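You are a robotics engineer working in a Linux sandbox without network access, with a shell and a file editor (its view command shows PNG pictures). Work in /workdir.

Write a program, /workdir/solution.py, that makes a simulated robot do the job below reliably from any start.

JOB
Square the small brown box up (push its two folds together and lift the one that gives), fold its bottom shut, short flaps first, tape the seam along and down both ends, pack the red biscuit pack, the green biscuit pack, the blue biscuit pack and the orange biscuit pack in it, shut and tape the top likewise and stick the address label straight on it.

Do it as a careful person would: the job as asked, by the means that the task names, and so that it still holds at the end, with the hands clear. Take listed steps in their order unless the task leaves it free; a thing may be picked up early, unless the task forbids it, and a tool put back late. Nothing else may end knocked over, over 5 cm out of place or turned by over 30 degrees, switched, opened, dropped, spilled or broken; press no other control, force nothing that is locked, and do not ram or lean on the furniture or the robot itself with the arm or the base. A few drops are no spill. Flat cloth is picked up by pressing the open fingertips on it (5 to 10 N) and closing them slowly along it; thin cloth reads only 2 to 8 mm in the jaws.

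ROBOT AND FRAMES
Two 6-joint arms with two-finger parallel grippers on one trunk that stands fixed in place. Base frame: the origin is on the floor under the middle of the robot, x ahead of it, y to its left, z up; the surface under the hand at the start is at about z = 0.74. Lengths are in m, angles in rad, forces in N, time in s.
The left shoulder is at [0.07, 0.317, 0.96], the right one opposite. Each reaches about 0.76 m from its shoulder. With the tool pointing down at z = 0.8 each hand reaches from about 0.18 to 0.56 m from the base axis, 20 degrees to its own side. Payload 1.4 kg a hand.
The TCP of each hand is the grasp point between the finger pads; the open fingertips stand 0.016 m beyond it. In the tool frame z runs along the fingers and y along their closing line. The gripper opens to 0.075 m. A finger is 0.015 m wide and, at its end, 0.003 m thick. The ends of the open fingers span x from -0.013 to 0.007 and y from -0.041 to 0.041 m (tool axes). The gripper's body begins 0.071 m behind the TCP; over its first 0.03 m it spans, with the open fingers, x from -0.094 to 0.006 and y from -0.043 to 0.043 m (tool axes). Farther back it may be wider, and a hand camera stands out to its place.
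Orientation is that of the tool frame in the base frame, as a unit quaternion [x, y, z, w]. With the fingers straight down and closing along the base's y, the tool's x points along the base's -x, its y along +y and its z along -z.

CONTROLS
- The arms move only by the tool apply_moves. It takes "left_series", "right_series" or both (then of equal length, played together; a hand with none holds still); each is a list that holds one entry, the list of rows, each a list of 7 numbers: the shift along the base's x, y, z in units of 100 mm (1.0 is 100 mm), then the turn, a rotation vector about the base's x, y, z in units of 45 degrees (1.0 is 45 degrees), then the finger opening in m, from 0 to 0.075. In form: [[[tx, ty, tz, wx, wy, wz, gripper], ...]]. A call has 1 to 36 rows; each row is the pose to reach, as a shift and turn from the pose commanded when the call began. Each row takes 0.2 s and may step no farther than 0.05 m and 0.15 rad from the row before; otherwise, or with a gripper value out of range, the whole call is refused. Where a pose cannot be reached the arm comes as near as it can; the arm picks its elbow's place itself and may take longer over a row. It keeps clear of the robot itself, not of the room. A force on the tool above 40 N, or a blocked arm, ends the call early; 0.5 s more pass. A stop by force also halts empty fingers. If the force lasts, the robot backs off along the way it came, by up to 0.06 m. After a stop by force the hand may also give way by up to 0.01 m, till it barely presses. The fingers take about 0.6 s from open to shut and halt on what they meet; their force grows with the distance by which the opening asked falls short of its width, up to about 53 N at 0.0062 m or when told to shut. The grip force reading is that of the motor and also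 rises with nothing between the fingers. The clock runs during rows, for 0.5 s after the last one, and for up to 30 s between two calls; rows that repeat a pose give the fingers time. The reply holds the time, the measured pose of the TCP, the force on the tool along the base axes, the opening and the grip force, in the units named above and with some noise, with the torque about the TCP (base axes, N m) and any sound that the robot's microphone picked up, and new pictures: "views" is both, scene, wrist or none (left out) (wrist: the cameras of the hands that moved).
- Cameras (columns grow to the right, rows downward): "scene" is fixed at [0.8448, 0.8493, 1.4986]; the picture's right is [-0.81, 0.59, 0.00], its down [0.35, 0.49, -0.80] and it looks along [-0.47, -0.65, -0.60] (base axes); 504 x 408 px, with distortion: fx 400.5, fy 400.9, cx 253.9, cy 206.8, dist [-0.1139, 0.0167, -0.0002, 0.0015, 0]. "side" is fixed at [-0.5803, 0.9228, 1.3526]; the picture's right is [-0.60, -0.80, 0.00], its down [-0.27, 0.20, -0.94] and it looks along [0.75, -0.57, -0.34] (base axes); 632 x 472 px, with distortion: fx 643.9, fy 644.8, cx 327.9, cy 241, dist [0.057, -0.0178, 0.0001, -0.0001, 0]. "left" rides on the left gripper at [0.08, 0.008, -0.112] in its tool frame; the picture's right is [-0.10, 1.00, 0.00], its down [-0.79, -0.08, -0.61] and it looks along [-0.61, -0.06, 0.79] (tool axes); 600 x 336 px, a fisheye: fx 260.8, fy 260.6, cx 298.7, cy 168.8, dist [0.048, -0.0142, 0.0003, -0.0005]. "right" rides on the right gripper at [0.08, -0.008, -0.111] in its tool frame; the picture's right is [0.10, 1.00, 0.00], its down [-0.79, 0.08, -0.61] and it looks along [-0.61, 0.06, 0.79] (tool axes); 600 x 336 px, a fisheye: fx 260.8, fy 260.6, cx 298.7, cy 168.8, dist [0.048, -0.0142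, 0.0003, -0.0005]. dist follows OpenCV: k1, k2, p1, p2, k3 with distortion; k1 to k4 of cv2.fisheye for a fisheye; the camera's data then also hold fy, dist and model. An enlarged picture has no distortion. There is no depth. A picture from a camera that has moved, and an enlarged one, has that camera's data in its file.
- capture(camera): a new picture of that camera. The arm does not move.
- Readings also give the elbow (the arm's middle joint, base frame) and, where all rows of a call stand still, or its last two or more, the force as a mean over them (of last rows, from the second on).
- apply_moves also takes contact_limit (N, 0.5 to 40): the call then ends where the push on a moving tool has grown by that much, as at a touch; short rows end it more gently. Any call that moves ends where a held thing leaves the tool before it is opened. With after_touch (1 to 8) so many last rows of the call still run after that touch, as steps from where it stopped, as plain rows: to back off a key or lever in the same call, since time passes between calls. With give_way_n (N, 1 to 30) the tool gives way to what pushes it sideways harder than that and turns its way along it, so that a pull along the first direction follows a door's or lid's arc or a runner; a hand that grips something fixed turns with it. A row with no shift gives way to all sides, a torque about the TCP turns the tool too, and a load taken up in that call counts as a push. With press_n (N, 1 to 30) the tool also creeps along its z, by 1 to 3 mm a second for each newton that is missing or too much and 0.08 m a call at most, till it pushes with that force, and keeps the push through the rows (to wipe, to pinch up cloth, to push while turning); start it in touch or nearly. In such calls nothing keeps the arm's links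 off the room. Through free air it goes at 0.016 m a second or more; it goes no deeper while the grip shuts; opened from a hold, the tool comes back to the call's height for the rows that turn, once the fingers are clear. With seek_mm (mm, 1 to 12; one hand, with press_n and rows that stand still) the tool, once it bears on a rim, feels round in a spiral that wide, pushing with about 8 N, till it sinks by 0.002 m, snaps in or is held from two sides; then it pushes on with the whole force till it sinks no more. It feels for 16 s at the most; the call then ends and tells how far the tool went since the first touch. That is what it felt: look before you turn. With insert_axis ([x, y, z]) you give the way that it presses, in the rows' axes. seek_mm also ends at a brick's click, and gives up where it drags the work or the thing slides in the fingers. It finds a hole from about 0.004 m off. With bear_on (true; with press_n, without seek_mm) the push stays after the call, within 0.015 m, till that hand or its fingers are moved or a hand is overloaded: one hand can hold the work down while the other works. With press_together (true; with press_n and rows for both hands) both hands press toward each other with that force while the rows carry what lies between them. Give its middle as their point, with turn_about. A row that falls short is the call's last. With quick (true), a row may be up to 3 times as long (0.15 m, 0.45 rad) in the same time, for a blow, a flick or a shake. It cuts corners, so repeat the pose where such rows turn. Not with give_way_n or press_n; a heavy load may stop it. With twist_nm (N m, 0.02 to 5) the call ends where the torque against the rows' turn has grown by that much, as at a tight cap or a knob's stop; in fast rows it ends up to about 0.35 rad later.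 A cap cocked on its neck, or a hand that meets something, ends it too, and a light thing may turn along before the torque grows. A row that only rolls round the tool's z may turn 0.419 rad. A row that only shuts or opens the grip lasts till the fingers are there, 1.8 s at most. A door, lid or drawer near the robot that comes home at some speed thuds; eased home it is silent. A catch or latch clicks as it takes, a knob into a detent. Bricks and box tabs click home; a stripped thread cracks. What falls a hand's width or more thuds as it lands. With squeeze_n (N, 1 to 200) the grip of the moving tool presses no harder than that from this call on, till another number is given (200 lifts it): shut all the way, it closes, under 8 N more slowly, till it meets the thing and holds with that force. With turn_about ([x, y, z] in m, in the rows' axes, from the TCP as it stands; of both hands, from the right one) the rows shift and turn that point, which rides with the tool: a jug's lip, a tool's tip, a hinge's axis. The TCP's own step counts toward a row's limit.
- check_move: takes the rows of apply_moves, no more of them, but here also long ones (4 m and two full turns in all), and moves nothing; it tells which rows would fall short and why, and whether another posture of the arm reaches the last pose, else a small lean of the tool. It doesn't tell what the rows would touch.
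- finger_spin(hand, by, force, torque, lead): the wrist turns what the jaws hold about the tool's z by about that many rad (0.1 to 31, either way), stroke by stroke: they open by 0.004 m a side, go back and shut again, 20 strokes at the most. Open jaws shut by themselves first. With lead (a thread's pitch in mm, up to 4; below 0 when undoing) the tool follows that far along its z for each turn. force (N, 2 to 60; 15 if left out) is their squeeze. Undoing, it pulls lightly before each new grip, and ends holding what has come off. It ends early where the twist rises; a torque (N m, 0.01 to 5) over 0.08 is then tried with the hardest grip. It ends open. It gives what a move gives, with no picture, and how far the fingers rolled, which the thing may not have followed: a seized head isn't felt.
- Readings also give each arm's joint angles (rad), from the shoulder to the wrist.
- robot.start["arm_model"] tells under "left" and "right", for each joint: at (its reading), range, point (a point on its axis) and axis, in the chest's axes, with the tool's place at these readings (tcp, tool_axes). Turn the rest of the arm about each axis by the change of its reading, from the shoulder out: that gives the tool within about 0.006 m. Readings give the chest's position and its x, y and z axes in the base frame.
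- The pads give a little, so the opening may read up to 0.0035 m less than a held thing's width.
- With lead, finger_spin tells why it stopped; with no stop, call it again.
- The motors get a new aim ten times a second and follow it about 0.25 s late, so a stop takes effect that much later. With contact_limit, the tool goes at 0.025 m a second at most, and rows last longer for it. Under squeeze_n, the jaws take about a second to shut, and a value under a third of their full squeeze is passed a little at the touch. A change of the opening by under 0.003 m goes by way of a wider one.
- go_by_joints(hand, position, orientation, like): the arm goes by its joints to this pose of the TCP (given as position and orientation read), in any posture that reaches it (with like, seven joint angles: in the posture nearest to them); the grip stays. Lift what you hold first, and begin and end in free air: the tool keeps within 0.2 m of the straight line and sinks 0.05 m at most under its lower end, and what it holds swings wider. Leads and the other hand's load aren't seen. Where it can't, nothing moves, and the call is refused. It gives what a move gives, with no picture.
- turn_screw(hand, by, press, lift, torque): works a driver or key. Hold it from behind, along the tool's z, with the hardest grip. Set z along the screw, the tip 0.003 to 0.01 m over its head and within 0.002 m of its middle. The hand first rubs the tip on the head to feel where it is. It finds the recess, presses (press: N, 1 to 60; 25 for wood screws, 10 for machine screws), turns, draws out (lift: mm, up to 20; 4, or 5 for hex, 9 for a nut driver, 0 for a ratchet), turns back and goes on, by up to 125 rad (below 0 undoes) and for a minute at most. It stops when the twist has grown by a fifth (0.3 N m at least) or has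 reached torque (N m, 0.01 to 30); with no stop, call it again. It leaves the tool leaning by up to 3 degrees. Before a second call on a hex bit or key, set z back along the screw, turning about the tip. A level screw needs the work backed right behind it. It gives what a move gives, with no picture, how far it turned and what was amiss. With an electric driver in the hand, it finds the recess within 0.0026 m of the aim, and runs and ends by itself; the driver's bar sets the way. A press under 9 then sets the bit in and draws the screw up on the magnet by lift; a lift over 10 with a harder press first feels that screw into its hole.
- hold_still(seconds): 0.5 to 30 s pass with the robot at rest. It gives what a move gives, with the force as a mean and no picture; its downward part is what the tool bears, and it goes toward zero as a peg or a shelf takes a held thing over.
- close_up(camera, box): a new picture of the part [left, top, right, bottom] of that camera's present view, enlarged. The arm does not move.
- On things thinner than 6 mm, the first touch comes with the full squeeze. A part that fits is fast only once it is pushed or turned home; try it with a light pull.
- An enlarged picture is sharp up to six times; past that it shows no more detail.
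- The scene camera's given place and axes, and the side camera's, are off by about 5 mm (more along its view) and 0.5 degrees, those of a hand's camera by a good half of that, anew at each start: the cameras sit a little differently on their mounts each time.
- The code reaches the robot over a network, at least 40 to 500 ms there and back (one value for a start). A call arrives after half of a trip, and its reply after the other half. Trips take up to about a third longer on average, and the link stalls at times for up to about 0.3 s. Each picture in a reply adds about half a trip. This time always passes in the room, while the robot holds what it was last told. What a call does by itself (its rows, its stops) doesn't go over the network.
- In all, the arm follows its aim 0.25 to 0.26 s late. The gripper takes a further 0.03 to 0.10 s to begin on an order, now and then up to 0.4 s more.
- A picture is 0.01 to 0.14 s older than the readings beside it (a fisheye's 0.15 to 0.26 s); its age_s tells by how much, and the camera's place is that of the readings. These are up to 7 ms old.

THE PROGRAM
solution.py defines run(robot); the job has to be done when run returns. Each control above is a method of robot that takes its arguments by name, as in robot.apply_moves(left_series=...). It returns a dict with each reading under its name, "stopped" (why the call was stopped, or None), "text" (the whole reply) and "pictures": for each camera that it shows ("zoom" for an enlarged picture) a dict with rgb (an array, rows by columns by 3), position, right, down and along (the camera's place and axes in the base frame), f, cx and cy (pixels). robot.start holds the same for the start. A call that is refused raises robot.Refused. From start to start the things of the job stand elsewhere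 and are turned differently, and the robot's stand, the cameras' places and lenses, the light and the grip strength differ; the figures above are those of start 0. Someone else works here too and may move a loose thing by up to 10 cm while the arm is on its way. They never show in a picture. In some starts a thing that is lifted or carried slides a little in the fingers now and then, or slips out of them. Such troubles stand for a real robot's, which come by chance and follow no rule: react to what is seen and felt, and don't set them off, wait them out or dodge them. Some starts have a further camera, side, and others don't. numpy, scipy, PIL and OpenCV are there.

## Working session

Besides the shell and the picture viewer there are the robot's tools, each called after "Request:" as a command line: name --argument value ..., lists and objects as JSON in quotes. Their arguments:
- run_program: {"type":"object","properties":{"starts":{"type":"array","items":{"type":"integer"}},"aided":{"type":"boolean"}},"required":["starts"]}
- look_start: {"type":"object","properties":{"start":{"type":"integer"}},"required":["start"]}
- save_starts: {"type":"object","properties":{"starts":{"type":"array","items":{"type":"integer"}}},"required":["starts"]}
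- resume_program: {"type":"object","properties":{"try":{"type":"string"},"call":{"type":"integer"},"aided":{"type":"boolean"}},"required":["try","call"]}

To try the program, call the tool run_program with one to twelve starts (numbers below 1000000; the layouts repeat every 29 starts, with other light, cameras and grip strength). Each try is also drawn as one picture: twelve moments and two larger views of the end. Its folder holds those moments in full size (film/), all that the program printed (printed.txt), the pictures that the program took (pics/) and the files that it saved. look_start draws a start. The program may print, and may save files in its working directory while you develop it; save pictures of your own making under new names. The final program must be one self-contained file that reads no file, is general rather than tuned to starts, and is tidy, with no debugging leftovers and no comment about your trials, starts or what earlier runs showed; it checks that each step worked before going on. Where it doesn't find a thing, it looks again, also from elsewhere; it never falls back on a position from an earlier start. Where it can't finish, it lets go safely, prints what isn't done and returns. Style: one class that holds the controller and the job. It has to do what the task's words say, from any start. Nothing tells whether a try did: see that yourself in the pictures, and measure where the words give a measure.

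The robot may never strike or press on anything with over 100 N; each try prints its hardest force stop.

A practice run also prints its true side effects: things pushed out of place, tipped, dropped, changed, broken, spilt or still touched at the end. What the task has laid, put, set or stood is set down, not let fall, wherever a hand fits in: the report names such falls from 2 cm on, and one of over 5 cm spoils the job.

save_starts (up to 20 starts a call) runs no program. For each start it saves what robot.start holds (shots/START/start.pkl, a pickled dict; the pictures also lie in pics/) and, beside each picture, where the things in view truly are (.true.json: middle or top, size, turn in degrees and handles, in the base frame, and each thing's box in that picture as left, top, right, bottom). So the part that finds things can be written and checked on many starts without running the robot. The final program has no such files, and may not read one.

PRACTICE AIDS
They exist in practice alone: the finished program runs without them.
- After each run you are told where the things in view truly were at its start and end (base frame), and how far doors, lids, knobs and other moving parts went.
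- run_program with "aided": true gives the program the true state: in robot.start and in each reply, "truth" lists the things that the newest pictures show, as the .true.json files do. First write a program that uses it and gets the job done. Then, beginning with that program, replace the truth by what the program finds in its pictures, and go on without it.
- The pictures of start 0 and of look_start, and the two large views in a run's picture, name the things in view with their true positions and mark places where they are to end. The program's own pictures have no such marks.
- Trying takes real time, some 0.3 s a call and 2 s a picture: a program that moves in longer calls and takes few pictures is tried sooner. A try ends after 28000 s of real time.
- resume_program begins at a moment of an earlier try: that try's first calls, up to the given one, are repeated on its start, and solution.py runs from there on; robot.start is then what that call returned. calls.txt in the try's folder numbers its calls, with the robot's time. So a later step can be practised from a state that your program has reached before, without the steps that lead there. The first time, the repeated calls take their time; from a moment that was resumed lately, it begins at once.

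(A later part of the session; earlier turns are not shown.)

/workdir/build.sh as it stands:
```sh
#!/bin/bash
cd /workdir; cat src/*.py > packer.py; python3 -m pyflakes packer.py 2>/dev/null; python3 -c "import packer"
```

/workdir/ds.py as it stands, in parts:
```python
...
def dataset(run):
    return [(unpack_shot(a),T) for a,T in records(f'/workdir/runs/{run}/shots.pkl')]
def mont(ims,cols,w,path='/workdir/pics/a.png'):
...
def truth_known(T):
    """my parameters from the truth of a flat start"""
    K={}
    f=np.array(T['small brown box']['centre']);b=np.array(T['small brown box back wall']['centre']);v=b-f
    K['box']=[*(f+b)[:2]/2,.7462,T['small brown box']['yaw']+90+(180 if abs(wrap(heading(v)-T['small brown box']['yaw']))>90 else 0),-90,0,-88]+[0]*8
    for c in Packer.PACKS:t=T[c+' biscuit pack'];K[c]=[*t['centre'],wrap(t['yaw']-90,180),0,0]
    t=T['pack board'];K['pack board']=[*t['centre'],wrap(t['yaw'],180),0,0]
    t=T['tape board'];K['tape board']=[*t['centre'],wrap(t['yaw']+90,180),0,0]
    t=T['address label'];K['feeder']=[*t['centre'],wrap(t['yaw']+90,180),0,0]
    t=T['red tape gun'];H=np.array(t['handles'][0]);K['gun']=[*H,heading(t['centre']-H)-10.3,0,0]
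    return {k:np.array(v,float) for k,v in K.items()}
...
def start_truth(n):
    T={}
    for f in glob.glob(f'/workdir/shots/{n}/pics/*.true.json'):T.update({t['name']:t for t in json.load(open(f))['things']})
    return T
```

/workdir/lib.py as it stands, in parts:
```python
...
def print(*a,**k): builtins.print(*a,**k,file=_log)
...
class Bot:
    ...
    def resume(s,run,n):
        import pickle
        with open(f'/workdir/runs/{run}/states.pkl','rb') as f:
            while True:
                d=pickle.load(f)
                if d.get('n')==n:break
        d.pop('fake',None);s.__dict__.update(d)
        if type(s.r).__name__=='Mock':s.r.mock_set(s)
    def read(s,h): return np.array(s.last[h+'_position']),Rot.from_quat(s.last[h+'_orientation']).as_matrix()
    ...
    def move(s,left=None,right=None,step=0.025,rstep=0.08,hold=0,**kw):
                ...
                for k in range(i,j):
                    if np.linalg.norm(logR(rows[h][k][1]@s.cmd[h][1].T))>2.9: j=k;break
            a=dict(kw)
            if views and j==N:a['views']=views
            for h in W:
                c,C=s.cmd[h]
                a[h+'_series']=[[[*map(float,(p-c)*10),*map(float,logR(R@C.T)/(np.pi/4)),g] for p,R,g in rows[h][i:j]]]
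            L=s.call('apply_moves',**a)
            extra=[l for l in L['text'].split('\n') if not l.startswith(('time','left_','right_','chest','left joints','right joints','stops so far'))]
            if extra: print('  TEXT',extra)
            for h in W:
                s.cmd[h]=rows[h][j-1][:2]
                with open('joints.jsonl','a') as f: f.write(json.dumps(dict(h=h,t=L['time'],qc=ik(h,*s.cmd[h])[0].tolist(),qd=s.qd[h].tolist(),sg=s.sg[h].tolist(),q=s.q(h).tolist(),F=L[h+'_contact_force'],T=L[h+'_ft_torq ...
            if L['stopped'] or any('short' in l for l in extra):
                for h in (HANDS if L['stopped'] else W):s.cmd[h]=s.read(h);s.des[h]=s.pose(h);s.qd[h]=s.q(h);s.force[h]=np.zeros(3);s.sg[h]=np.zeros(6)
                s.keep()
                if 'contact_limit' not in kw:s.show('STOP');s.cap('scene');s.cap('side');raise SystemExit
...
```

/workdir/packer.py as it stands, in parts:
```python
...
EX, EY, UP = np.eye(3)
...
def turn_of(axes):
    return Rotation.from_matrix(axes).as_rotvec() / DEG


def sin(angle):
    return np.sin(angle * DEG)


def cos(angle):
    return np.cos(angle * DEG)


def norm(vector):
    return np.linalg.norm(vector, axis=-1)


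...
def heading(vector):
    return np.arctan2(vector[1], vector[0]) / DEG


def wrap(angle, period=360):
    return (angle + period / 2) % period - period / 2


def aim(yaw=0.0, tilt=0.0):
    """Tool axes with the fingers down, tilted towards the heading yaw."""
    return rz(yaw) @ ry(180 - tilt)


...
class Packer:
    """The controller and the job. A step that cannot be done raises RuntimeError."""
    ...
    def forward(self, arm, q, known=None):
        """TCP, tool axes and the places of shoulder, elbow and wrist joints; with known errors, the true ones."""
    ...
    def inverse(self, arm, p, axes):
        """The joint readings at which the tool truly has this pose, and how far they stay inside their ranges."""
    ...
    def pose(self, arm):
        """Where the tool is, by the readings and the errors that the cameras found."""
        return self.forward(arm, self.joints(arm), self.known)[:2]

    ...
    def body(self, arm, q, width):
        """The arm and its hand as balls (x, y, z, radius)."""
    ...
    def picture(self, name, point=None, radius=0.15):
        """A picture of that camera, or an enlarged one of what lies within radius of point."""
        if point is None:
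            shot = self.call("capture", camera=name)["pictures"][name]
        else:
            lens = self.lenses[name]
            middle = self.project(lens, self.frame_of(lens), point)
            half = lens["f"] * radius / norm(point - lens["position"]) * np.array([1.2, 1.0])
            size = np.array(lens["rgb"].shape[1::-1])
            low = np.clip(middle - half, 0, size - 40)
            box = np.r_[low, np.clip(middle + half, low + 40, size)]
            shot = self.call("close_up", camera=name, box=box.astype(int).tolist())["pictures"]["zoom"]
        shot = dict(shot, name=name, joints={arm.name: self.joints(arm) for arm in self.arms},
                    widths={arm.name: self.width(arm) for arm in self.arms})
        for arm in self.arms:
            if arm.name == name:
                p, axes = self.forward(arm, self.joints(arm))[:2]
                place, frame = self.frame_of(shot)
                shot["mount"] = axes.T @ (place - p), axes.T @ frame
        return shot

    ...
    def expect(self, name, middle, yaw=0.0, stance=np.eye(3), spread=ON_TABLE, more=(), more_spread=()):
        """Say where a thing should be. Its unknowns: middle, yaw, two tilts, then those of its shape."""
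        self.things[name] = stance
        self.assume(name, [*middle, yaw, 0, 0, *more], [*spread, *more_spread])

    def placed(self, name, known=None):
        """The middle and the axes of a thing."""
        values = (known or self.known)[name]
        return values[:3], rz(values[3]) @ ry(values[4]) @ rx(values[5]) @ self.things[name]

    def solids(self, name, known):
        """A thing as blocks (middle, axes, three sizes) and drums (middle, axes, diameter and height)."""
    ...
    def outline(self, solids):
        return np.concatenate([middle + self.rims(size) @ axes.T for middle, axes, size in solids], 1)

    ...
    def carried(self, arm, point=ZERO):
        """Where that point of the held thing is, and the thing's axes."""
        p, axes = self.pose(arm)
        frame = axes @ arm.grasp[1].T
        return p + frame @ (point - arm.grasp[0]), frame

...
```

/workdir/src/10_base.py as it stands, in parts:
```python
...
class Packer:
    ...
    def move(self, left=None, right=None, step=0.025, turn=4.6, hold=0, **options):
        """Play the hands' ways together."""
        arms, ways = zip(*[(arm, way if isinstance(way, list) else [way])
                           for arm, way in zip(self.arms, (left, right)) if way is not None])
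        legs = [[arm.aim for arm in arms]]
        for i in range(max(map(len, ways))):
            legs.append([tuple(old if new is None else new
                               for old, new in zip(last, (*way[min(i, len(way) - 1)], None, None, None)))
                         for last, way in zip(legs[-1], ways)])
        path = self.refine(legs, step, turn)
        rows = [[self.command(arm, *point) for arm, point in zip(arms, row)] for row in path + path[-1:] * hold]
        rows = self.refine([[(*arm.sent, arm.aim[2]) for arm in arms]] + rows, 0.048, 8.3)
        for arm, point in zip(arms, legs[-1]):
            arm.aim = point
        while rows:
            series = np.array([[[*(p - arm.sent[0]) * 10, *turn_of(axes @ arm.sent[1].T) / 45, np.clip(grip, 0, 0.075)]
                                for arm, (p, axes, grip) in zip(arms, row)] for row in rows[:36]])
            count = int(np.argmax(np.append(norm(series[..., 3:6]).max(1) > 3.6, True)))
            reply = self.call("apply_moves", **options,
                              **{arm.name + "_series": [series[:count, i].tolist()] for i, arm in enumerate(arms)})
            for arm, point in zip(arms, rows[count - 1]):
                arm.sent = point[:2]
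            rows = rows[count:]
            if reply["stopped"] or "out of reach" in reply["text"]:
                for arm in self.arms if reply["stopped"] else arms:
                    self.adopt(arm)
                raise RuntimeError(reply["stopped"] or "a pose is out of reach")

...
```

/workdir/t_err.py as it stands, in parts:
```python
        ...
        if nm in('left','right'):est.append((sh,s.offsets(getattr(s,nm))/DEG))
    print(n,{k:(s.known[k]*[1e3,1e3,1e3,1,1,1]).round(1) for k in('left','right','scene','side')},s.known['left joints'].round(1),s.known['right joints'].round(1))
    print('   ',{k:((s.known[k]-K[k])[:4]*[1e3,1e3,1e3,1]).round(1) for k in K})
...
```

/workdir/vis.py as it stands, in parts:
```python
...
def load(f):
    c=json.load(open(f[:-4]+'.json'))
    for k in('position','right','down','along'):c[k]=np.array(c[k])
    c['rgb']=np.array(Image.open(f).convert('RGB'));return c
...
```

```bash
cd /workdir && cat job.py | head -150
```

```text
from lib import *
N='small brown box'
UP=np.array([0,0,1.]);Z3=np.zeros(3)
def kabsch(A,B):
    a,b=A.mean(0),B.mean(0);U,S,V=np.linalg.svd((B-b).T@(A-a));R=U@np.diag([1,1,np.linalg.det(U@V)])@V
    return R,b-R@a
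def unit(v):return v/(np.linalg.norm(v)+1e-9)
def tipped(R,tip,y=0,z=0.015): return np.asarray(tip)-y*R[:,1]-z*R[:,2]
class Job(Bot):
    def box(s,tag=None):
        """truth: centre, axes, wall angle"""
        s.cap('scene');T=s.T
        th=[(180-v['now'] if 'back' in n else v['now']) for n,v in T.items() if n.endswith(' wall')]
        th=(th[0] if th else getattr(s,'th',90));s.th=th;t=th*D
        e=np.array([np.cos(t),np.sin(t),0]);n=np.array([np.sin(t),-np.cos(t),0]);X=np.array([1.,0,0]);Y=np.array([0,1.,0])
        W={'front':-.075*e-.00175*Y,'back':.075*e+.00175*Y,'right':.11*X+.00175*n,'left':-.11*X-.00175*n}
        A=[];B=[]
        for w,c in W.items():
            k=N if w=='front' else f'{N} {w} wall'
            if k in T:A.append(c);B.append(T[k]['centre'])
            for f,sg in(('bottom',1),('top',-1)):
                k=f'{N} {w} {f} flap'
                if k in T:A.append(c+sg*UP*(.048 if w in('front','back') else .0445));B.append(T[k]['pivot'])
        R,c=kabsch(np.array(A),np.array(B))
        if type(s.r).__name__=='Mock':c,R=getattr(s,'fake',getattr(s,'B',(c,R)))
        s.B=(c,R)
        if tag:
            fl=' '.join(f"{n[16].upper()}{n.split()[4][0]}={v['now']:.0f}" for n,v in sorted(T.items()) if n.endswith('flap'))
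            print(f"[{s.n}] {tag}: c={c.round(3)} X={R[:,0].round(2)} Z={R[:,2].round(2)} th={th} {fl}")
        return c,R,th
    def slide(s,goal=(.355,.035),yaw=-90):
        for i in range(6):
            c,B,th=s.box('blank');c=c*[1,1,0]+.752*UP
            a=(yaw*D-np.arctan2(B[1,0],B[0,0])+np.pi)%(2*np.pi)-np.pi;d=np.r_[goal-c[:2],0]
            if abs(a)<4*D and np.linalg.norm(d)<.015 or(i and type(s.r).__name__=='Mock'):break
            a=np.clip(a,-50*D,50*D)
            def W(f,z,F=0):
                o={}
                for h in HANDS:
                    Q=rz(a*(f-.5));R=Q@rx(-SIDE[h]*15*D)@DOWN
                    o[h]=(tipped(R,c+f*d+Q@[0,SIDE[h]*.09,z]),R,0,F*(3*unit(d+np.cross(a*UP,Q@[0,SIDE[h]*.09,0]))-UP))
                return o
            s.move(**W(0,.04));s.move(**W(0,-.008),step=.012)
            s.move(**{h:[W(f,-.008,1)[h] for f in np.linspace(0,1,6)] for h in HANDS},step=.012,rstep=.05);s.show('slid')
            s.move(**W(1,.04))
    def square(s,over=145):
        c,B,th=s.box('flat');X=B[:,0]*[1,1,0];X/=np.linalg.norm(X);Q=rz(np.arctan2(X[1],X[0])+np.pi/2)
        c=c*[1,1,0]+.74*UP;L=c-.185*X;Rf=c+.185*X
        RL=Q@rx(-25*D)@DOWN;RR=Q@rx(15*D)@DOWN;w=.015;wide=.05
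        pl=tipped(RL,L-.014*X);pr=tipped(RR,Rf+.02*X+.003*UP,-wide/2)
        s.move(left=(pl+.05*UP,RL,0),right=(pr+.05*UP,RR,wide))
        s.move(left=(pl-.008*UP,),right=(pr-.008*UP,),step=0.01);s.show('down')
        s.go('right',s.des['right'][0]-.05*X,step=0.008);s.show('felt');s.box('felt')
        p,R=s.pose('right');tip=p+.016*R[:,2]-wide/2*R[:,1]
        pr=tipped(RR,tip+.007*X+.008*UP,-w/2)
        s.move(right=[(p+.008*X,),(p+.008*X+.03*UP,),(pr+.015*UP,RR,w),(pr+.015*UP,)],step=.01)
        s.go('right',pr-.016*UP,step=.008);s.show('down2')
        s.go('right',s.des['right'][0]-.025*X,step=0.008);s.show('in')
        s.rebase('left',3*X-5*UP);s.rebase('right',-5*X-3*UP)
        s.move(left=(None,None,None,10*X-6*UP),right=(None,None,None,-10*X-3*UP),hold=1);s.show('sq')
        pl=s.pose('left')[0];pr=s.pose('right')[0];o=pr-.15*X-.005*UP
        arc=lambda a:o+.15*(np.cos(a*D)*X+np.sin(a*D)*UP)
        s.move(left=(None,None,None,10*X-6*UP),right=(s.des['right'][0]+.025*UP,None,None,-10*X),step=0.006);s.box('10')
        for F in (14,18,22,26):
            if s.th>5 or (pr-s.pose('right')[0])@X-(s.pose('left')[0]-pl)@-X>.012:break
            s.move(left=(None,None,None,F*X-6*UP),right=(None,None,None,-F*X),hold=1);s.box(str(F))
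        if s.th<=5 and type(s.r).__name__!="Mock":return False
        s.show('open')
        P=[(20,10,0),(30,6,0),(45,3.5,.5),(60,2.5,1.5),(75,2,3),(88,2,4)]
        s.move(left=[(None,None,None,min(F,4)*X-4*UP) for a,F,d in P],right=[(arc(a),Q@rx((15+max(a-20,0)*.37)*D)@DOWN,None,-F*X-d*UP) for a,F,d in P],step=0.01);s.box('up');s.show();s.look('scene',c+.08*UP,.2)
        s.move(left=[(pl-.02*X+.02*UP,None,None,Z3),(pl-.12*X+.10*UP,),(pl-.17*X+.17*UP,)],step=0.015);s.box('left off')
        W=lambda a,F:(arc(a),Q@rx((40+(a-88)/6)*D)@DOWN,None,F)
        s.move(right=[W(a,-(over-a)/30*X-(2.5+(over-a)/30)*UP) for a in np.linspace(88,over,8)],step=0.012);s.box('over');s.show();s.look('scene',c+.08*UP,.2)
        s.move(right=[W(a,-2*UP) for a in np.linspace(over,88,8)],step=0.012);s.box('back')
        s.move(right=[(arc(88)+.02*UP+.01*X,None,None,Z3),(arc(88)+.04*UP+.08*X,)],step=0.012);s.box('rest');s.look('scene',c+.08*UP,.2)
        return True
    def spin(s,goal,yaw):
        """turn the shut box on the table with a fingertip of each hand"""
        o,Q=s.frame('spin');b=np.arctan2(Q[1,0],Q[0,0]);a=yaw*D-b;d=np.r_[goal-o[:2],0]
        def W(f,z,F=0):
            w={}
            for h in HANDS:
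                r=rz(b+a*f)@[SIDE[h]*.045,SIDE[h]*.075,0];R=rz(a*(f-.5)*.5)@ry(-20*D)@rx(-SIDE[h]*25*D)@DOWN
                w[h]=(tipped(R,o+f*d+r+z*UP),R,0,F*(unit(d+np.cross(a*UP,r))-1.5*UP))
            return w
        s.move(**W(0,.04));s.move(**W(0,0),step=.012)
        s.move(**{h:[W(f,0,1)[h] for f in np.linspace(0,1,7)] for h in HANDS},step=.01,rstep=.05);s.show('slid')
        s.move(**W(1,.04));s.fake=(o+d-.048*UP,rz(a)@s.B[1]);s.box('spun')
    def tip(s,goal,F=3,t=55,p0=-50,p1=5,H=None,off=None,low=0):
        """quarter turn about the long axis, the side facing the robot goes up"""
        c,B,th=s.box('tip');X=B[:,0]*np.sign(-B[1,0])*[1,1,0];X=unit(X);a0=np.arctan2(X[1],X[0])+np.pi/2;fw=rz(a0)[:,0]
        lying=abs(B[2,2])<.5;off=off or(.035 if lying else .055);g=c-off*fw-low*UP
        H=(H or(.123 if lying else .0785))+off
        def W(g,a,pitch,gap,F,lift=0):
            Q=rz(a);o={}
            for h in HANDS:
                R=rz(SIDE[h]*max(SIDE[h]*a,-.05))@ry(pitch*D)@rx(-SIDE[h]*t*D)@DOWN;n=SIDE[h]*Q[:,1]
                o[h]=(tipped(R,g+(.1135+gap)*n,-SIDE[h]*.003,.016),R,0,-F*n+lift*UP)
            return o
        def seq(*L):return {h:[w[h] for w in L] for h in HANDS}
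        s.move(**W(g+.1*UP,a0,-20,.05,0));s.move(**W(g,a0,p0,.02,0));s.move(**seq(W(g,a0,p0,-.003,0),W(g,a0,p0,-.003,F)),step=0.006);s.box('held');s.show()
        zt=.74+np.hypot(H,c[2]-.74)+.015;up=g+fw*(goal[0]-g[0]);up[2]=zt;top=np.r_[goal[:2],zt];end=np.r_[goal[:2],.74+H]
        for F0 in ((.25,.5),(.75,1)):
            s.move(**seq(*[W(g+(up-g)*[f,f,np.sin(f*np.pi/2)],a0,p0+f*(p1-p0),-.003,F,.5) for f in F0]),step=0.01);s.box(f'lift {F0}')
        s.move(**seq(*[W(up+f*(top-up),a0+f*(goal[2]*D-a0),p1,-.003,F,.5) for f in(.33,.67,1)]),step=.008,rstep=.04);s.box('turned');s.show()
        s.move(**W(end,goal[2]*D,p1,-.003,F),step=.008);s.box('down')
        s.move(**seq(W(end,goal[2]*D,p1,-.003,0),W(end,goal[2]*D,p1,.04,0)),step=.008);s.fake=(end-off*UP,rz(goal[2]*D-a0)@rv(np.pi/2*rz(a0)[:,1])@B);s.box('free')

    def frame(s,tag=None):
        """upright box: middle of the rim, axes (x away, y along the seam)"""
        c,B,th=s.box(tag);X=B[:,0]*np.sign(-B[1,0])*[1,1,0];s.Q=rz(np.arctan2(X[1],X[0])+np.pi/2);s.o=c+.048*UP;return s.o,s.Q
    def short_way(s,a,r=.045,F=0):
        o,Q=s.o,s.Q;W={}
        for h in HANDS:
            n=SIDE[h]*Q[:,1];e=-n*np.sin(a*D)+UP*np.cos(a*D);m=n*np.cos(a*D)+UP*np.sin(a*D)
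            R=Q@ry(-(8 if h=='right' else 0)*D)@rx(-SIDE[h]*np.interp(a,[0,90,140],[50,25,5])*D)@DOWN
            W[h]=(tipped(R,o-.0035*UP+.11*n-.025*Q[:,0]+r*e+.006*m,0,.015),R,0,-F*m)
        return W
    def shorts(s,a0,a1,F=1.5):
        L=[s.short_way(a,F=F) for a in np.linspace(a0,a1,2+int(abs(a1-a0)/12))]
        s.move(**{h:[w[h] for w in L] for h in HANDS},step=.008)
    def long_way(s,h,a,r=.048,F=0,up=0):
        o,Q=s.o,s.Q
        n=SIDE[h]*Q[:,0];e=-n*np.sin(a*D)+UP*np.cos(a*D);m=n*np.cos(a*D)+UP*np.sin(a*D)
        p=np.interp(a,[0,30,70],[25,20,0])*(h=='left')
        R=Q@ry(-p*D)@rx(-50*D)@DOWN if h=='left' else Q@aim(25,55)
        return tipped(R,o+.075*n+SIDE[h]*.035*Q[:,1]+r*e+(.0035+.007*np.cos(a*D)+.025*np.sin(np.clip(p-a,0,p)*D))*m+up*UP,0,.016),R,0,-F*m
    def long(s,h,a0,a1,F=2):
        s.move(**{h:[s.long_way(h,a,F=F) for a in np.linspace(a0,a1,2+int(abs(a1-a0)/12))]},step=.008)
    def st(s,t,see=True):
        s.cap('side');s.box(t);s.show()
        if see:s.look('side',s.o,.2)
    def shut(s,over=135):
        s.frame('shut');assert abs(s.B[1][2,2])>.95;W=s.short_way(-25);s.move(**{h:(w[0]+.06*UP,s.easy(h,w[0]+.06*UP,w[1]),0) for h,w in W.items()});s.move(**W);s.shorts(-25,over);s.st('short',0);s.shorts(over,60,0);s.longs()
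    def far(s,a,g,F=Z3,r=.05,y=.086,t=69,out=0,up=0):
        o,Q=s.o,s.Q;T=Q@ry(-a*D);R=T@aim(-90,t)
        return tipped(R,o+Q@[.075,y,up]+T@[.00175+out,0,r],0,.008),R,g,F
    def carry(s,goal,yaw,a0,a1,F=Z3):
        """move the box by the pinched far flap"""
        o=s.o;b=np.arctan2(s.Q[1,0],s.Q[0,0]);L=[]
        for f in np.linspace(0,1,5):
            s.o=o+f*(np.r_[goal,o[2]]-o);s.Q=rz(b+f*(yaw*D-b));L.append(s.far(a0+f*(a1-a0),0,F))
        s.move(left=L,step=.012,rstep=.06);s.fake=(s.o-.048*UP,s.Q@rz(-np.pi/2));return s.o,s.Q,s.Q[:,0],s.Q[:,1]
    def longs(s,goal=(.44,.02),yaw=56):
        o,Q=s.frame('sprung');X,Y=Q[:,0],Q[:,1]
        s.move(left=[(s.des['left'][0]+.08*UP+.07*Y,Q@ry(-20*D)@rx(-50*D)@DOWN),s.far(15,.045,r=.09,y=.16),s.far(0,.045,r=.07,y=.15)],right=[(s.des['right'][0]+.08*UP-.02*Y,Q@ry(-15*D)@rx(45*D)@DOWN),(o+[-.06,-.2,.12],aim(10,30))])
        s.move(left=s.far(0,.045),step=.01)
        s.go('left',g=0,hold=4,squeeze_n=30);s.st('pinched',0)
        o,Q,X,Y=s.carry((.41,.02),28,0,0);s.st('turned',0)
        R=Q@aim(-85,-33.5);p=tipped(R,o-.025*X+.055*Y,0,.016);hi=[(p+.06*UP,Q@ry(-6*D)@Q.T@R,0,Z3),(p+.11*UP-.01*X,Q@ry(-18*D)@Q.T@R)]
```

```bash
cd /workdir && cat > dev.py <<'EOF'
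"""development wrapper: log, truth, saved pictures, checkpoints"""
import sys,os,pickle,builtins,json,time,traceback,copy
sys.path.insert(0,'/workdir')
import numpy as np,cv2
from packer import *
np.set_printoptions(precision=3,suppress=True,linewidth=200)
N='small brown box'
def log(*a):
    with open('log.txt','a') as f:builtins.print(*a,file=f)
def pack_shot(sh):
    d={k:v for k,v in sh.items() if k not in('rgb','work')};d['png']=cv2.imencode('.png',sh['rgb'])[1];return d
def unpack_shot(d):
    d=dict(d);d['rgb']=cv2.imdecode(d.pop('png'),1);return d
def records(f):
    with open(f,'rb') as f:
        while True:
            try:yield pickle.load(f)
            except EOFError:return
def kabsch(A,B):
    a,b=A.mean(0),B.mean(0);U,S,V=np.linalg.svd((B-b).T@(A-a));R=U@np.diag([1,1,np.linalg.det(U@V)])@V
    return R,b-R@a
def r0(v,k=1):return '['+' '.join(f'{x*k:.0f}' for x in v)+']'
def r1(v,k=1):return '['+' '.join(f'{x*k:.1f}' for x in v)+']'
def true_box(T):
    th=[(180-v['now'] if 'back' in n else v['now']) for n,v in T.items() if n.endswith(' wall')]
    th=th[0] if th else 90
    e=np.array([cos(th),sin(th),0]);n=np.array([sin(th),-cos(th),0])
    W={'front':-.075*e-.00175*EY,'back':.075*e+.00175*EY,'right':.11*EX+.00175*n,'left':-.11*EX-.00175*n};A=[];B=[]
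    for w,c in W.items():
        k=N if w=='front' else f'{N} {w} wall'
        if k in T:A.append(c);B.append(T[k]['centre'])
        for f,sg in(('bottom',1),('top',-1)):
            k=f'{N} {w} {f} flap'
            if k in T:A.append(c+sg*UP*(.048 if w in('front','back') else .0445));B.append(T[k]['pivot'])
    if len(A)<3:return None
    R,c=kabsch(np.array(A),np.array(B))
    return c,R,th,' '.join(f"{n[16].upper()}{n.split()[4][0]}={v['now']:.0f}" for n,v in sorted(T.items()) if n.endswith('flap'))
TRUE={'gun':'red tape gun','feeder':'address label','label':'address label',**{c:c+' biscuit pack' for c in Packer.PACKS}}
class Dev(Packer):
    n=0;verbose=True
    def __init__(s,robot,resume=None):
        if resume:
            d=[d for d in records(f'/workdir/runs/{resume[0]}/ckpt.pkl') if d['n']==resume[1]][-1]
            s.__dict__.update(d);s.robot=robot;s.reply=robot.start;s.fresh={}
        else:
            s.T={t['name']:t for t in robot.start.get('truth') or []};s.fresh={};super().__init__(robot)
    def checkpoint(s):
        with open('ckpt.pkl','ab') as f:pickle.dump(dict({k:v for k,v in s.__dict__.items() if k not in('robot','fresh')},n=s.n),f)
    def call(s,control,**k):
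        r=super().call(control,**k);s.n+=1
        if control not in('capture','close_up'):s.fresh={}
        if r.get('truth'):s.fresh.update({t['name']:t for t in r['truth']});s.T.update(s.fresh)
        extra=[l for l in r['text'].split('\n') if l and not l.startswith(('time','left_','right_','chest','left joints','right joints','stops so far'))]
        if extra and control not in('capture','close_up'):log(f'  [{s.n}] TEXT',str(extra)[:230])
        return r
    def picture(s,*a,**k):
        sh=super().picture(*a,**k);sh['n']=s.n
        with open('shots.pkl','ab') as f:pickle.dump((pack_shot(sh),s.fresh),f)
        return sh
    def versus(s,name):
        k=s.known[name];t=s.fresh.get(TRUE.get(name,name))
        if name=='box':
            b=true_box(s.fresh);me=f'at {r0(k[:3],1e3)} ypr {r0(k[3:6])} rack {k[6]:.0f} up {r0(k[7:11])}'
            if not b:return me
            return f'{me} | err {r0(k[:3]-b[0],1e3)} yaw {wrap(k[3]-heading(b[1][:,0])-90,180):.1f} th {b[2]:.0f} {b[3]}'
        me=f'at {r0(k[:3],1e3)} ypr {r0(k[3:6])}'
        if not t:return me
        p,R=s.placed(name)
        if name=='gun':
            H=np.array(t['handles'][0]);return f'{me} | err {r1(p-H,1e3)} c {r1((t["centre"]-p)@R,1e3)}'
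        return f'{me} | err {r1(p-t["centre"],1e3)} yaw {wrap(heading(R[:,0])-t["yaw"]-90*(name!="pack board"),180):.1f} tilt {t.get("tilt")}'
    def find(s,shots,name,*a,**k):
        before=(dict(s.known),s.doubt.copy(),dict(s.things));t=time.process_time();s.best=0
        r=super().find(shots,name,*a,**k)
        with open('finds.pkl','ab') as f:pickle.dump(dict(n=s.n,name=name,shots=[x['n'] for x in shots],a=a,before=before,known=s.known,slots=s.slots,things=dict(s.things),r=r),f)
        log(f'  [{s.n}] find {name} {"".join(x["name"][0] for x in shots)} {r:.2f}'+('' if r else f' (best {s.best:.2f})')+f' {time.process_time()-t:.0f}s',s.versus(name))
        return r
    def fit(s,shots,names,least=0):
        r=super().fit(shots,names,least);s.best=max(getattr(s,'best',0),r)
        if len(names)>1:log(f'  [{s.n}] fit {shots[0]["name"]} {r:.2f}')
        return r
    def move(s,left=None,right=None,**k):
        try:super().move(left,right,**k)
        finally:
            f=next(f for f in reversed(traceback.extract_stack()[:-1]) if f.name not in('move','go','both','swing','<lambda>'))
            o=[]
            for a,w in zip(s.arms,(left,right)):
                if w is not None:
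                    p,R=s.pose(a);m=s.inverse(a,*a.aim[:2])[1]
                    o.append(f'{a.name[0].upper()} {r0(p,1e3)} e{r0(p-a.aim[0],1e3)} {norm(turn_of(R@a.aim[1].T)):.0f}° w{s.width(a)*1e3:.0f} F{r0(s.reply[a.name+"_contact_force"])}'+(f' m{m:.2f}' if m<.03 else ''))
            with open('moves.txt','a') as g:builtins.print(f'[{s.n}] {f.name}:{f.lineno}',*o,file=g)
    stage=0
    def dev_run(s,until=99,skip=()):
        steps=s.steps()
        try:
            while s.stage<min(len(steps),until):
                st=steps[s.stage];s.checkpoint();log(f'== {s.stage} {st.__name__} call {s.n} t={s.reply["time"]:.0f}')
                if s.stage not in skip:st()
                s.stage+=1
            s.checkpoint();log(f'== end call {s.n} t={s.reply["time"]:.0f}')
        except Exception as e:
            log('FAILED',repr(e),[f'{f.name}:{f.lineno}' for f in traceback.extract_tb(e.__traceback__)][1:]);print('FAILED',repr(e))
            s.checkpoint()
            for c in s.fixed:s.picture(c,s.known['box'][:3] if 'box' in s.known else None,.3)
EOF
cat > mock.py <<'EOF'
"""dry run: perfect tracking, stubbed vision, clearance checks. usage: mock.py start..."""
import sys,os,shutil
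from ds import *
os.makedirs('/tmp/mock',exist_ok=True);os.chdir('/tmp/mock')
class Rob(FakeRobot):
    class Refused(Exception):pass
def sdf(P,solid):
    m,A,size=solid;L=(P[:,:3]-m)@A
    d=np.abs(L)-np.array(size)/2 if len(size)==3 else np.c_[norm(L[:,:2])-size[0]/2,abs(L[:,2])-size[1]/2]
    return norm(np.maximum(d,0))+np.minimum(d.max(1),0)-P[:,3]
class Mock(Packer):
    def __init__(s,n):
        s.T=start_truth(n);s.t=0;s.warn={};s.held=None;s.q={};s.calls=0;s.pics=0
        s.T.setdefault('red tape gun',{'centre':[0.454,-0.273,0.777],'handles':[[0.362,-0.298,0.777]]})
        s.K=truth_known(s.T);super().__init__(Rob(n))
    def joints(s,a):return s.q.get(a.name,super().joints(a))
    def width(s,a):
        f=[f.name for f in traceback.extract_stack()]
        return .05 if 'pack' in f else .022 if any('gun' in x or x=='tape_seam' for x in f) else .0004 if 'take_label' in f else .003
    def call(s,control,**k):
        s.calls+=1;s.t+=.7
        for a in s.arms:
            ser=k.get(a.name+'_series')
            if ser:n=len(ser[0]);assert 1<=n<=36
        if control=='apply_moves':s.t+=.2*n
        s.reply=dict(s.reply,stopped=None,text='snap');return s.reply
    def sync(s,a,p,R):
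        q0=s.joints(a);super().sync(a,p,R);q=s.inverse(a,p,R)[0]
        for x in np.linspace(q0,q,8):s.q[a.name]=x;s.check(a,.075)
    def command(s,a,p,R,g,F):
        s.q[a.name],m=s.inverse(a,p,R);e=norm(s.forward(a,s.q[a.name],s.known)[0]-p)
        if m<0.02:s.note(a,'margin j%d'%(np.argmin(np.minimum(s.q[a.name]-s.LOW,s.HIGH-s.q[a.name]))+1),m)
        if e>.003:s.note(a,'reach',-e)
        s.check(a,g);return super().command(a,p,R,g,F)
    def note(s,a,what,v):
        st=[f for f in traceback.extract_stack() if f.filename.endswith('packer.py') and f.name not in('move','go','both','swing','<lambda>','<listcomp>','sync')]
        key=(s.stage,f'{st[-1].name}:{st[-1].lineno}',a.name[0],what);s.warn[key]=min(v,s.warn.get(key,9))
    def check(s,a,g):
        B=s.body(a,s.joints(a),g);o=s.arms[a.side>0];O=s.body(o,s.joints(o),o.aim[2])
        d=(norm(B[:,None,:3]-O[None,:,:3])-B[:,None,3]-O[None,:,3]).min()
        if d<.012:s.note(a,'arms',d)
        d=(B[:,1]-B[:,3]).min()-(s.K['tape board'][1]-.25)
        if d<.03:s.note(a,'wall',d)
        d=(B[:,2]-B[:,3])[B[:,0]>.24].min(initial=9)-.74
        if d<-.012:s.note(a,'table',d)
        d=np.maximum(.62-B[:,0]-B[:,3],B[:,2]-B[:,3]-1.005).min()
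        if d<0:s.note(a,'leaflet',d)
        H=B[:-30];d=(np.maximum(H[:,0]-.13,H[:,2]-.89)-H[:,3]).min()
        if d<0:s.note(a,'slab',d)
        tips=norm(B[:,:3]-s.pose(a)[0])<.06
        for n in s.things:
            if 'board' in n or n=='label':continue
            if n==s.held and a.load:
                P=s.outline([(s.carried(a)[0]+s.carried(a)[1]@np.array(p[0]),s.carried(a)[1],p[1]) for p in s.SHAPES[n]])[0];P=np.c_[P,0*P[:,0]]
                for m in s.things:
                    if m!=n and m!='label':
                        d=min(sdf(P,x).min() for x in s.solids(m,s.known))
                        if d<(.004 if 'board' not in m else -.004):s.note(a,f'held {n}/{m}',d)
                d=(norm(P[:,None,:3]-O[None,:,:3])-O[None,:,3]).min()
                if d<.01:s.note(a,f'held {n}/arm',d)
                if P[:,1].min()<s.K['tape board'][1]-.23:s.note(a,f'held {n}/wall',P[:,1].min()-s.K['tape board'][1]+.25)
                continue
            if n==s.held or n=='box' and s.stage in s.BOXBUSY:continue
            d=min(sdf(B[~tips] if n=='box' or n in s.steps()[s.stage].__name__ or n in s.PACKS and s.stage==14 or n=='feeder' and s.stage==21 else B,x).min() for x in s.solids(n,s.known))
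            if d<.004:s.note(a,n,d)
    BOXBUSY=(2,3,4,6,7,11,12,13,15,16)
    def grasped(s,a,n,*k):s.held=n;super().grasped(a,n,*k)
    def let_go(s,a,o):
        m,f=s.carried(a);s.expect(s.held,m,0,f);s.held=None;super().let_go(a,o)
    def shots(s,c,*a,**k):s.t+=1+.5*len(c);s.pics+=len(c);return []
    def fit(s,*a):return .9
    def find(s,shots,name,*a):
        if s.stage==0:
            k=s.K[name].copy()
            if name=='box':k[4]=0
            s.known[name]=k
        return .9
    def opened(s,*a):return True
seen={}
for n in map(int,sys.argv[1:]):
    m=Mock(n)
    try:
        for m.stage,st in enumerate(m.steps()):st()
    except Exception:traceback.print_exc(-3)
    print(n,'time',round(m.t),'calls',m.calls,'pics',m.pics)
    for k,v in m.warn.items():seen.setdefault(k,[]).append(f'{n}:{v*(57 if "margin" in k[3] else 1000):.0f}')
for k in sorted(seen,key=lambda k:k[0]):print(*k,' '.join(seen[k]))
EOF
ls shots; time python3 mock.py 3
```

```text
0
1
10
11
2
3
4
5
6
7
8
9Traceback (most recent call last):
  File "/workdir/mock.py", line 81, in <module>
    m=Mock(n)
  File "/workdir/mock.py", line 15, in __init__
    s.K=truth_known(s.T);super().__init__(Rob(n))
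        ~~~~~~~~~~~^^^^^
  File "/workdir/ds.py", line 19, in truth_known
    t=T['tape board'];K['tape board']=[*t['centre'],wrap(t['yaw']+90,180),0,0]
      ~^^^^^^^^^^^^^^
KeyError: 'tape board'

real	0m0.332s
user	0m0.413s
sys	0m0.058s
```

```bash
cd /workdir && python3 - <<'EOF'
from ds import *
for n in range(12):
    T=start_truth(n)
    if n in(0,3,7,9,10):
        for a,t in records(f'runs/056_start{n}/shots.pkl'):
            for k in t:T.setdefault(k,t[k])
    miss=[k for k in ['tape board','red tape gun','address label','pack board',N,N+' back wall']+[c+' biscuit pack' for c in Packer.PACKS] if k not in T]
    print(n,miss,[k for k in T if not k.startswith(N) and 'pack' not in k and k not in('tape board','red tape gun','address label')],T.get('tape board',{}).get('centre'),T.get('tape board',{}).get('yaw'),T.get('red tape gun',{}).get('handles'),T.get('address label',{}).get('centre'),T.get('address label',{}).get('yaw'))
EOF
```

```text
0 [] ['label feeder'] [0.448, -0.359, 0.744] -89.0 [[0.353, -0.304, 0.777]] [0.495, -0.437, 0.823] -89.0
1 ['tape board', 'red tape gun', 'pack board'] [] None None None [0.5, -0.485, 0.823] -90.0
2 ['tape board', 'pack board'] [] None None [[0.43, -0.238, 0.777]] [0.549, -0.392, 0.823] -98.0
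3 [] ['label feeder'] [0.455, -0.355, 0.744] -90.0 [[0.362, -0.298, 0.777]] [0.5, -0.435, 0.823] -90.0
4 ['tape board'] [] None None [[0.399, -0.2, 0.777]] [0.534, -0.34, 0.823] -91.0
5 ['tape board', 'red tape gun'] [] None None None [0.55, -0.439, 0.823] -93.0
6 ['tape board'] [] None None [[0.392, -0.253, 0.777]] [0.535, -0.385, 0.823] -88.0
7 [] ['label feeder'] [0.449, -0.299, 0.744] -88.0 [[0.354, -0.246, 0.777]] [0.496, -0.378, 0.823] -88.0
8 [] ['label feeder'] [0.477, -0.353, 0.744] -89.0 [[0.384, -0.297, 0.777]] [0.523, -0.432, 0.823] -89.0
9 [] ['label feeder'] [0.503, -0.453, 0.744] -88.0 [[0.408, -0.4, 0.777]] [0.551, -0.531, 0.823] -88.0
10 [] ['label feeder', 'box leaflet'] [0.457, -0.355, 0.744] -90.0 [[0.364, -0.299, 0.777]] [0.503, -0.435, 0.823] -90.0
11 ['tape board', 'red tape gun'] [] None None None [0.575, -0.533, 0.823] -86.0
```

```bash
cd /workdir && cat >> ds.py <<'EOF'
def full_truth(n):
    T=start_truth(n)
    if n in(0,3,7,9,10):
        for a,t in records(f'/workdir/runs/056_start{n}/shots.pkl'):
            for k in t:T.setdefault(k,t[k])
    L=np.array(T['address label']['centre']);y=T['address label']['yaw'];Q=rz(y+90)
    T.setdefault('tape board',{'centre':L*FLAT+Q@[-.045,.08,.744],'yaw':y})
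    T.setdefault('red tape gun',{'centre':L*FLAT+Q@[-.046,.162,.777],'handles':[L*FLAT+Q@[-.138,.137,.777]]})
    P=[T[c+' biscuit pack'] for c in Packer.PACKS]
    T.setdefault('pack board',{'centre':np.mean([p['centre'] for p in P],0)*FLAT+.744*UP,'yaw':np.mean([p['yaw'] for p in P])-90})
    return T
EOF
python3 - <<'EOF'
s=open('/workdir/mock.py').read()
s=s.replace("s.T=start_truth(n)","s.T=full_truth(n)").replace("        s.T.setdefault('red tape gun',{'centre':[0.454,-0.273,0.777],'handles':[[0.362,-0.298,0.777]]})\n","")
open('/workdir/mock.py','w').write(s)
EOF
time python3 mock.py 3
```

```text
3 time 160 calls 45 pics 32
5 grab_gun:1038 r gun 3:1Traceback (most recent call last):
  File "/workdir/packer.py", line 703, in let_go
    self.go(arm, (), hold=1)
    ~~~~~~~^^^^^^^^^^^^^^^^^
  File "/workdir/packer.py", line 298, in go
    self.move(**{arm.name: list(way)}, **options)
    ~~~~~~~~~^^^^^^^^^^^^^^^^^^^^^^^^^^^^^^^^^^^^
  File "/workdir/packer.py", line 278, in move
    rows = [[self.command(arm, *point) for arm, point in zip(arms, row)] for row in path + path[-1:] * hold]
             ~~~~~~~~~~~~^^^^^^^^^^^^^
TypeError: Mock.command() missing 1 required positional argument: 'F'

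real	0m2.459s
user	0m2.426s
sys	0m0.236s
```

```bash
cd /workdir && sed -i 's/(\*way\[min(i, len(way) - 1)\], None, None, None)))/(*way[min(i, len(way) - 1)], *[None] * 4)))/' src/10_base.py && ./build.sh && time python3 mock.py 3
```

```text
3 time 909 calls 301 pics 156
5 grab_gun:1038 r gun 3:1
5 let_go:704 r gun 3:1
8 grab_gun:1039 r gun 3:-10
9 roll:1097 r held gun/box 3:-2
9 roll:1097 r held gun/arm 3:8
10 leave_gun:1154 l margin j4 3:-9
10 leave_gun:1154 l reach 3:-4
10 let_go:703 r gun 3:-10
10 leave_gun:1158 l margin j4 3:-6
14 pack:1202 l box 3:-2
14 pack:1202 l held red/box 3:2
14 let_go:703 l box 3:-2
14 let_go:704 l box 3:-2
14 pack:1201 l box 3:4
14 pack:1202 l held green/box 3:2
14 pack:1202 l held blue/box 3:2
14 pack:1202 l held orange/box 3:2
16 fold_longs:1001 l margin j4 3:-16
16 tow:980 l margin j4 3:-16
16 fold_longs:1006 l margin j4 3:-2
17 grab_gun:1039 r gun 3:-10
18 roll:1097 r held gun/box 3:-2
18 step_aside:1110 l leaflet 3:-7
18 roll:1097 r held gun/arm 3:3
18 roll:1097 r held gun/blue 3:-2
19 leave_gun:1152 r held gun/arm 3:9
19 leave_gun:1154 l leaflet 3:-19
19 let_go:703 r gun 3:-10
20 grab_gun:1038 r gun 3:1
20 let_go:704 r gun 3:1
22 above:1254 r margin j4 3:-6
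22 above:1254 r arms 3:11
22 stick_label:1258 r margin j4 3:-5
22 stick_label:1258 r arms 3:11
22 stick_label:1260 r margin j4 3:-15
22 stick_label:1260 r arms 3:12
22 stick_label:1261 r margin j4 3:-22
22 stick_label:1261 r reach 3:-13
22 stick_label:1261 r arms 3:1
23 press_label:1273 r margin j4 3:-21
23 press_label:1273 r reach 3:-19
23 press_label:1273 r arms 3:-0
real	0m13.444s
user	0m13.211s
sys	0m0.436s
```

```bash
cd /workdir && cat > solution.py <<'EOF'
import sys
sys.path.insert(0,'/workdir')
from dev import *
def run(robot):
    Dev(robot).dev_run()
EOF
python3 - <<'EOF'
s=open('/workdir/mock.py').read()
s=s.replace("for k in sorted(seen,key=lambda k:k[0]):print(*k,' '.join(seen[k]))","""for k in sorted(seen,key=lambda k:k[0]):
    if not(k[3]=='gun' and k[1][:6] in('grab_g','let_go') or k[0]==14 and 'box' in k[3] or k[1][:4]=='roll' and k[3].startswith('held gun/b')):
        v=sorted(seen[k],key=lambda x:float(x.split(':')[1]));print(*k,f'x{len(v)}',' '.join(v[:4]))""").replace("    print(n,'time',round(m.t),'calls',m.calls,'pics',m.pics)\n","")
open('/workdir/mock.py','w').write(s)
EOF
(python3 mock.py 0 1 2 4 9 11 > /tmp/m1.txt 2>&1; cat /tmp/m1.txt)
```

```text
2 drag:792 l leaflet x3 0:-44 2:-26 9:-5
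2 drag:793 l leaflet x3 0:-44 2:-26 9:-5
2 drag:794 l leaflet x3 0:-44 2:-26 9:-5
2 come_to:663 l leaflet x1 2:-12
2 come_to:663 r leaflet x1 2:-7
2 drag:792 r margin j3 x2 2:-5 11:-5
2 drag:792 r reach x2 11:-51 2:-37
2 drag:792 r leaflet x2 11:-33 2:-19
2 drag:793 r margin j3 x2 2:-5 11:-5
2 drag:793 r reach x2 11:-50 2:-35
2 drag:793 r leaflet x2 11:-34 2:-23
2 drag:794 r margin j3 x2 2:-5 11:-5
2 drag:794 r reach x2 11:-47 2:-32
2 drag:794 r leaflet x2 11:-39 2:-23
3 square:846 l margin j4 x2 4:-6 2:-5
3 square:822 l green x1 4:1
3 square:828 l green x1 4:1
3 square:832 l green x1 4:1
3 square:844 l green x1 4:1
3 square:846 l green x1 4:-8
4 come_to:663 l margin j4 x2 4:-4 2:-2
4 tip:883 l margin j4 x2 4:-19 2:-11
4 tip:885 l margin j4 x2 4:-17 2:-9
7 fold_longs:985 l margin j4 x2 4:-20 2:-9
7 fold_longs:987 l margin j4 x2 4:-15 2:-4
7 fold_longs:985 l margin j6 x1 4:-8
9 roll:1097 r held gun/arm x6 4:-25 2:-8 0:8 1:8
9 roll:1097 r arms x2 4:-9 2:12
10 leave_gun:1154 l margin j4 x6 4:-15 2:-12 0:-9 1:-9
10 leave_gun:1154 l reach x6 0:-4 1:-4 9:-4 11:-4
10 leave_gun:1158 l margin j4 x6 2:-8 4:-8 0:-6 1:-6
10 leave_gun:1152 r held gun/arm x2 4:-14 2:4
10 leave_gun:1152 r arms x1 4:-3
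14 come_to:663 l leaflet x4 2:-57 4:-39 0:-24 9:-5
14 pack:1182 l leaflet x5 2:-71 0:-63 4:-49 9:-11
14 pack:1183 l leaflet x5 2:-67 0:-63 4:-34 9:-11
14 pack:1187 l leaflet x5 2:-71 0:-61 4:-49 9:-11
14 pack:1182 l margin j3 x2 2:-5 4:-5
14 pack:1182 l reach x2 2:-105 4:-92
14 pack:1183 l margin j3 x2 2:-5 4:-5
14 pack:1183 l reach x2 2:-99 4:-92
14 pack:1187 l margin j3 x2 2:-5 4:-5
14 pack:1187 l reach x2 2:-149 4:-76
14 above:1195 l leaflet x1 2:-19
14 come_to:663 l margin j4 x1 2:-3
14 come_to:663 l margin j3 x1 2:-5
14 pack:1187 l margin j4 x1 2:-12
14 above:1195 l margin j4 x1 2:-13
14 above:1195 l reach x1 2:-117
14 pack:1182 l blue x1 4:2
14 pack:1182 l orange x1 4:2
14 let_go:704 l blue x1 4:2
16 fold_longs:1001 l margin j4 x6 4:-21 2:-19 0:-16 1:-16
16 tow:980 l margin j4 x6 4:-25 2:-20 0:-16 1:-16
16 fold_longs:1006 l margin j4 x6 4:-14 2:-8 0:-2 1:-2
16 fold_longs:985 l margin j6 x2 4:-10 2:1
16 fold_longs:1009 l margin j4 x2 4:-9 2:-3
16 fold_longs:1009 l margin j3 x1 4:-1
18 step_aside:1110 l leaflet x6 4:-9 2:-8 0:-7 1:-7
18 roll:1097 r held gun/arm x6 4:-36 2:-15 0:3 1:3
18 roll:1097 r arms x1 4:-8
19 leave_gun:1152 r held gun/arm x6 4:-27 2:-7 0:9 1:9
19 leave_gun:1154 l leaflet x6 4:-22 2:-21 0:-19 1:-19
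19 leave_gun:1152 r arms x1 4:-1
22 above:1254 r margin j4 x6 4:-17 2:-15 0:-6 1:-6
22 above:1254 r arms x6 4:-6 2:-1 0:11 1:11
22 stick_label:1258 r margin j4 x6 4:-16 2:-15 0:-5 1:-5
22 stick_label:1258 r arms x6 4:-5 2:-1 0:11 1:11
22 stick_label:1260 r margin j4 x6 4:-17 2:-16 0:-15 1:-15
22 stick_label:1260 r arms x6 2:11 0:12 1:12 4:12
22 stick_label:1261 r margin j4 x6 4:-23 0:-22 1:-22 2:-22
22 stick_label:1261 r reach x6 4:-66 2:-39 0:-13 1:-13
22 stick_label:1261 r arms x6 0:1 1:1 9:1 11:1
22 stick_label:1258 r reach x2 4:-43 2:-15
22 stick_label:1259 r margin j4 x2 4:-11 2:-9
22 stick_label:1259 r reach x2 4:-40 2:-12
22 stick_label:1260 r reach x2 4:-56 2:-28
22 above:1254 r leaflet x1 11:-7
23 press_label:1273 r margin j4 x6 4:-23 2:-22 0:-21 1:-21
23 press_label:1273 r reach x6 4:-69 2:-43 0:-19 1:-19
23 press_label:1273 r arms x6 0:-0 1:-0 2:0 9:-0
23 press_label:1273 r margin j3 x1 4:-5
23 press_label:1275 r margin j3 x1 4:-5
23 stand_back:722 r margin j4 x1 4:-0
```

```bash
cd /workdir && grep -n "def level" -A45 job.py | cut -c1-260; cat runs/055_start3/solution.py | cut -c1-250
```

```text
323:    def level(s,tip,head,pitch):
324-        z=rz(head*D)@[np.cos(pitch*D),0,-np.sin(pitch*D)];x=rz(head*D)@[0,-1.,0];R=np.column_stack([x,np.cross(z,x),z])
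325-        return np.asarray(tip)-.016*z-.002*x,R
326-    def peek(s,tag,P,r=.09):
327-        s.look('side',P,r);s.show(tag,['right'])
328-        for c in('side','scene'):
329-            if 'address label' not in s.T:s.cap(c)
330-        t=s.T.get('address label',{});print('   ',[t.get(k) for k in('centre','yaw','tilt','foot_top_z')])
331-    def take_label(s):
332-        c=np.array([.5,-.435,.823]);hd=0;u=rz(hd*D)[:,0];tip=c-.053*u-.002*UP
333-        s.move(right=[s.level(tip-.01*u,hd,28),s.level(tip,hd,28)],step=.008,hold=1);s.peek('at',c)
334-        s.go('right',g=0,hold=5,squeeze_n=20);s.peek('shut',c)
335-        s.move(right=[s.level(tip+.015*UP,hd,28)],step=.005);s.peek('up',c)
336-        s.move(right=[s.level(tip+.005*u+.05*UP,hd,28)],step=.008);s.peek('up2',c)
337-        s.move(right=[s.level(tip+.015*u+.09*UP,hd,28)],step=.008);s.peek('up3',c+.04*UP)
338-        s.move(right=[s.level(tip+.015*u+.15*UP,hd,15)],step=.012);s.peek('up4',c+.10*UP)
339-        o,Q=s.frame('label');hd=np.arctan2(Q[1,0],Q[0,0])/D-90;u=-Q[:,1];tip=o+.0035*UP-.028*Q[:,0]-.045*u
340-        s.swing('right',*s.level(tip+.1*UP,hd,25));s.peek('over',o+.05*UP,.12);s.cap('right')
341-    def peek2(s,tag):
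342-        s.look('scene',s.o,.12);s.show(tag,['right'])
343-        for c in('side','right'):
344-            if 'address label' not in s.T:s.cap(c)
345-        t=s.T.get('address label')
346-        if t:print('   ',(s.Q.T@(t['centre']-s.o)*1000).round(),t['yaw']+180-np.arctan2(s.Q[1,0],s.Q[0,0])/D,[t.get(k) for k in('tilt','foot_top_z')])
347-    def lay(s):
348-        o,Q=s.frame('label');hd=np.arctan2(Q[1,0],Q[0,0])/D-90;u=-Q[:,1];E=o+.0035*UP-.028*Q[:,0]+.057*u
349-        W=lambda a,up=0,back=0,pitch=28:s.level(E+.102*(np.sin(a*D)*UP-np.cos(a*D)*u)+up*UP-back*u,hd,pitch)
350-        s.move(right=[W(41,.02),W(41)],step=.008);s.peek2('touch')
351-        s.move(right=[W(30),W(20)],step=.006);s.peek2('20')
352-        s.move(right=[W(10),W(2)],step=.006);s.peek2('2')
353-        s.move(right=(*W(2,.005),.01),hold=2);s.peek2('open')
354-        s.move(right=W(2,.006,.015),step=.004);s.peek2('back')
355-        s.move(right=W(2,.008,.04),step=.006);s.peek2('back2')
356-        s.move(right=W(2,.06,.05));s.peek2('off')
import sys,os
sys.path.insert(0,'/workdir')
from job import *
def run(robot):
    s=Tape(robot,3);s.resume('054_start3',545)
    s.lay()
```

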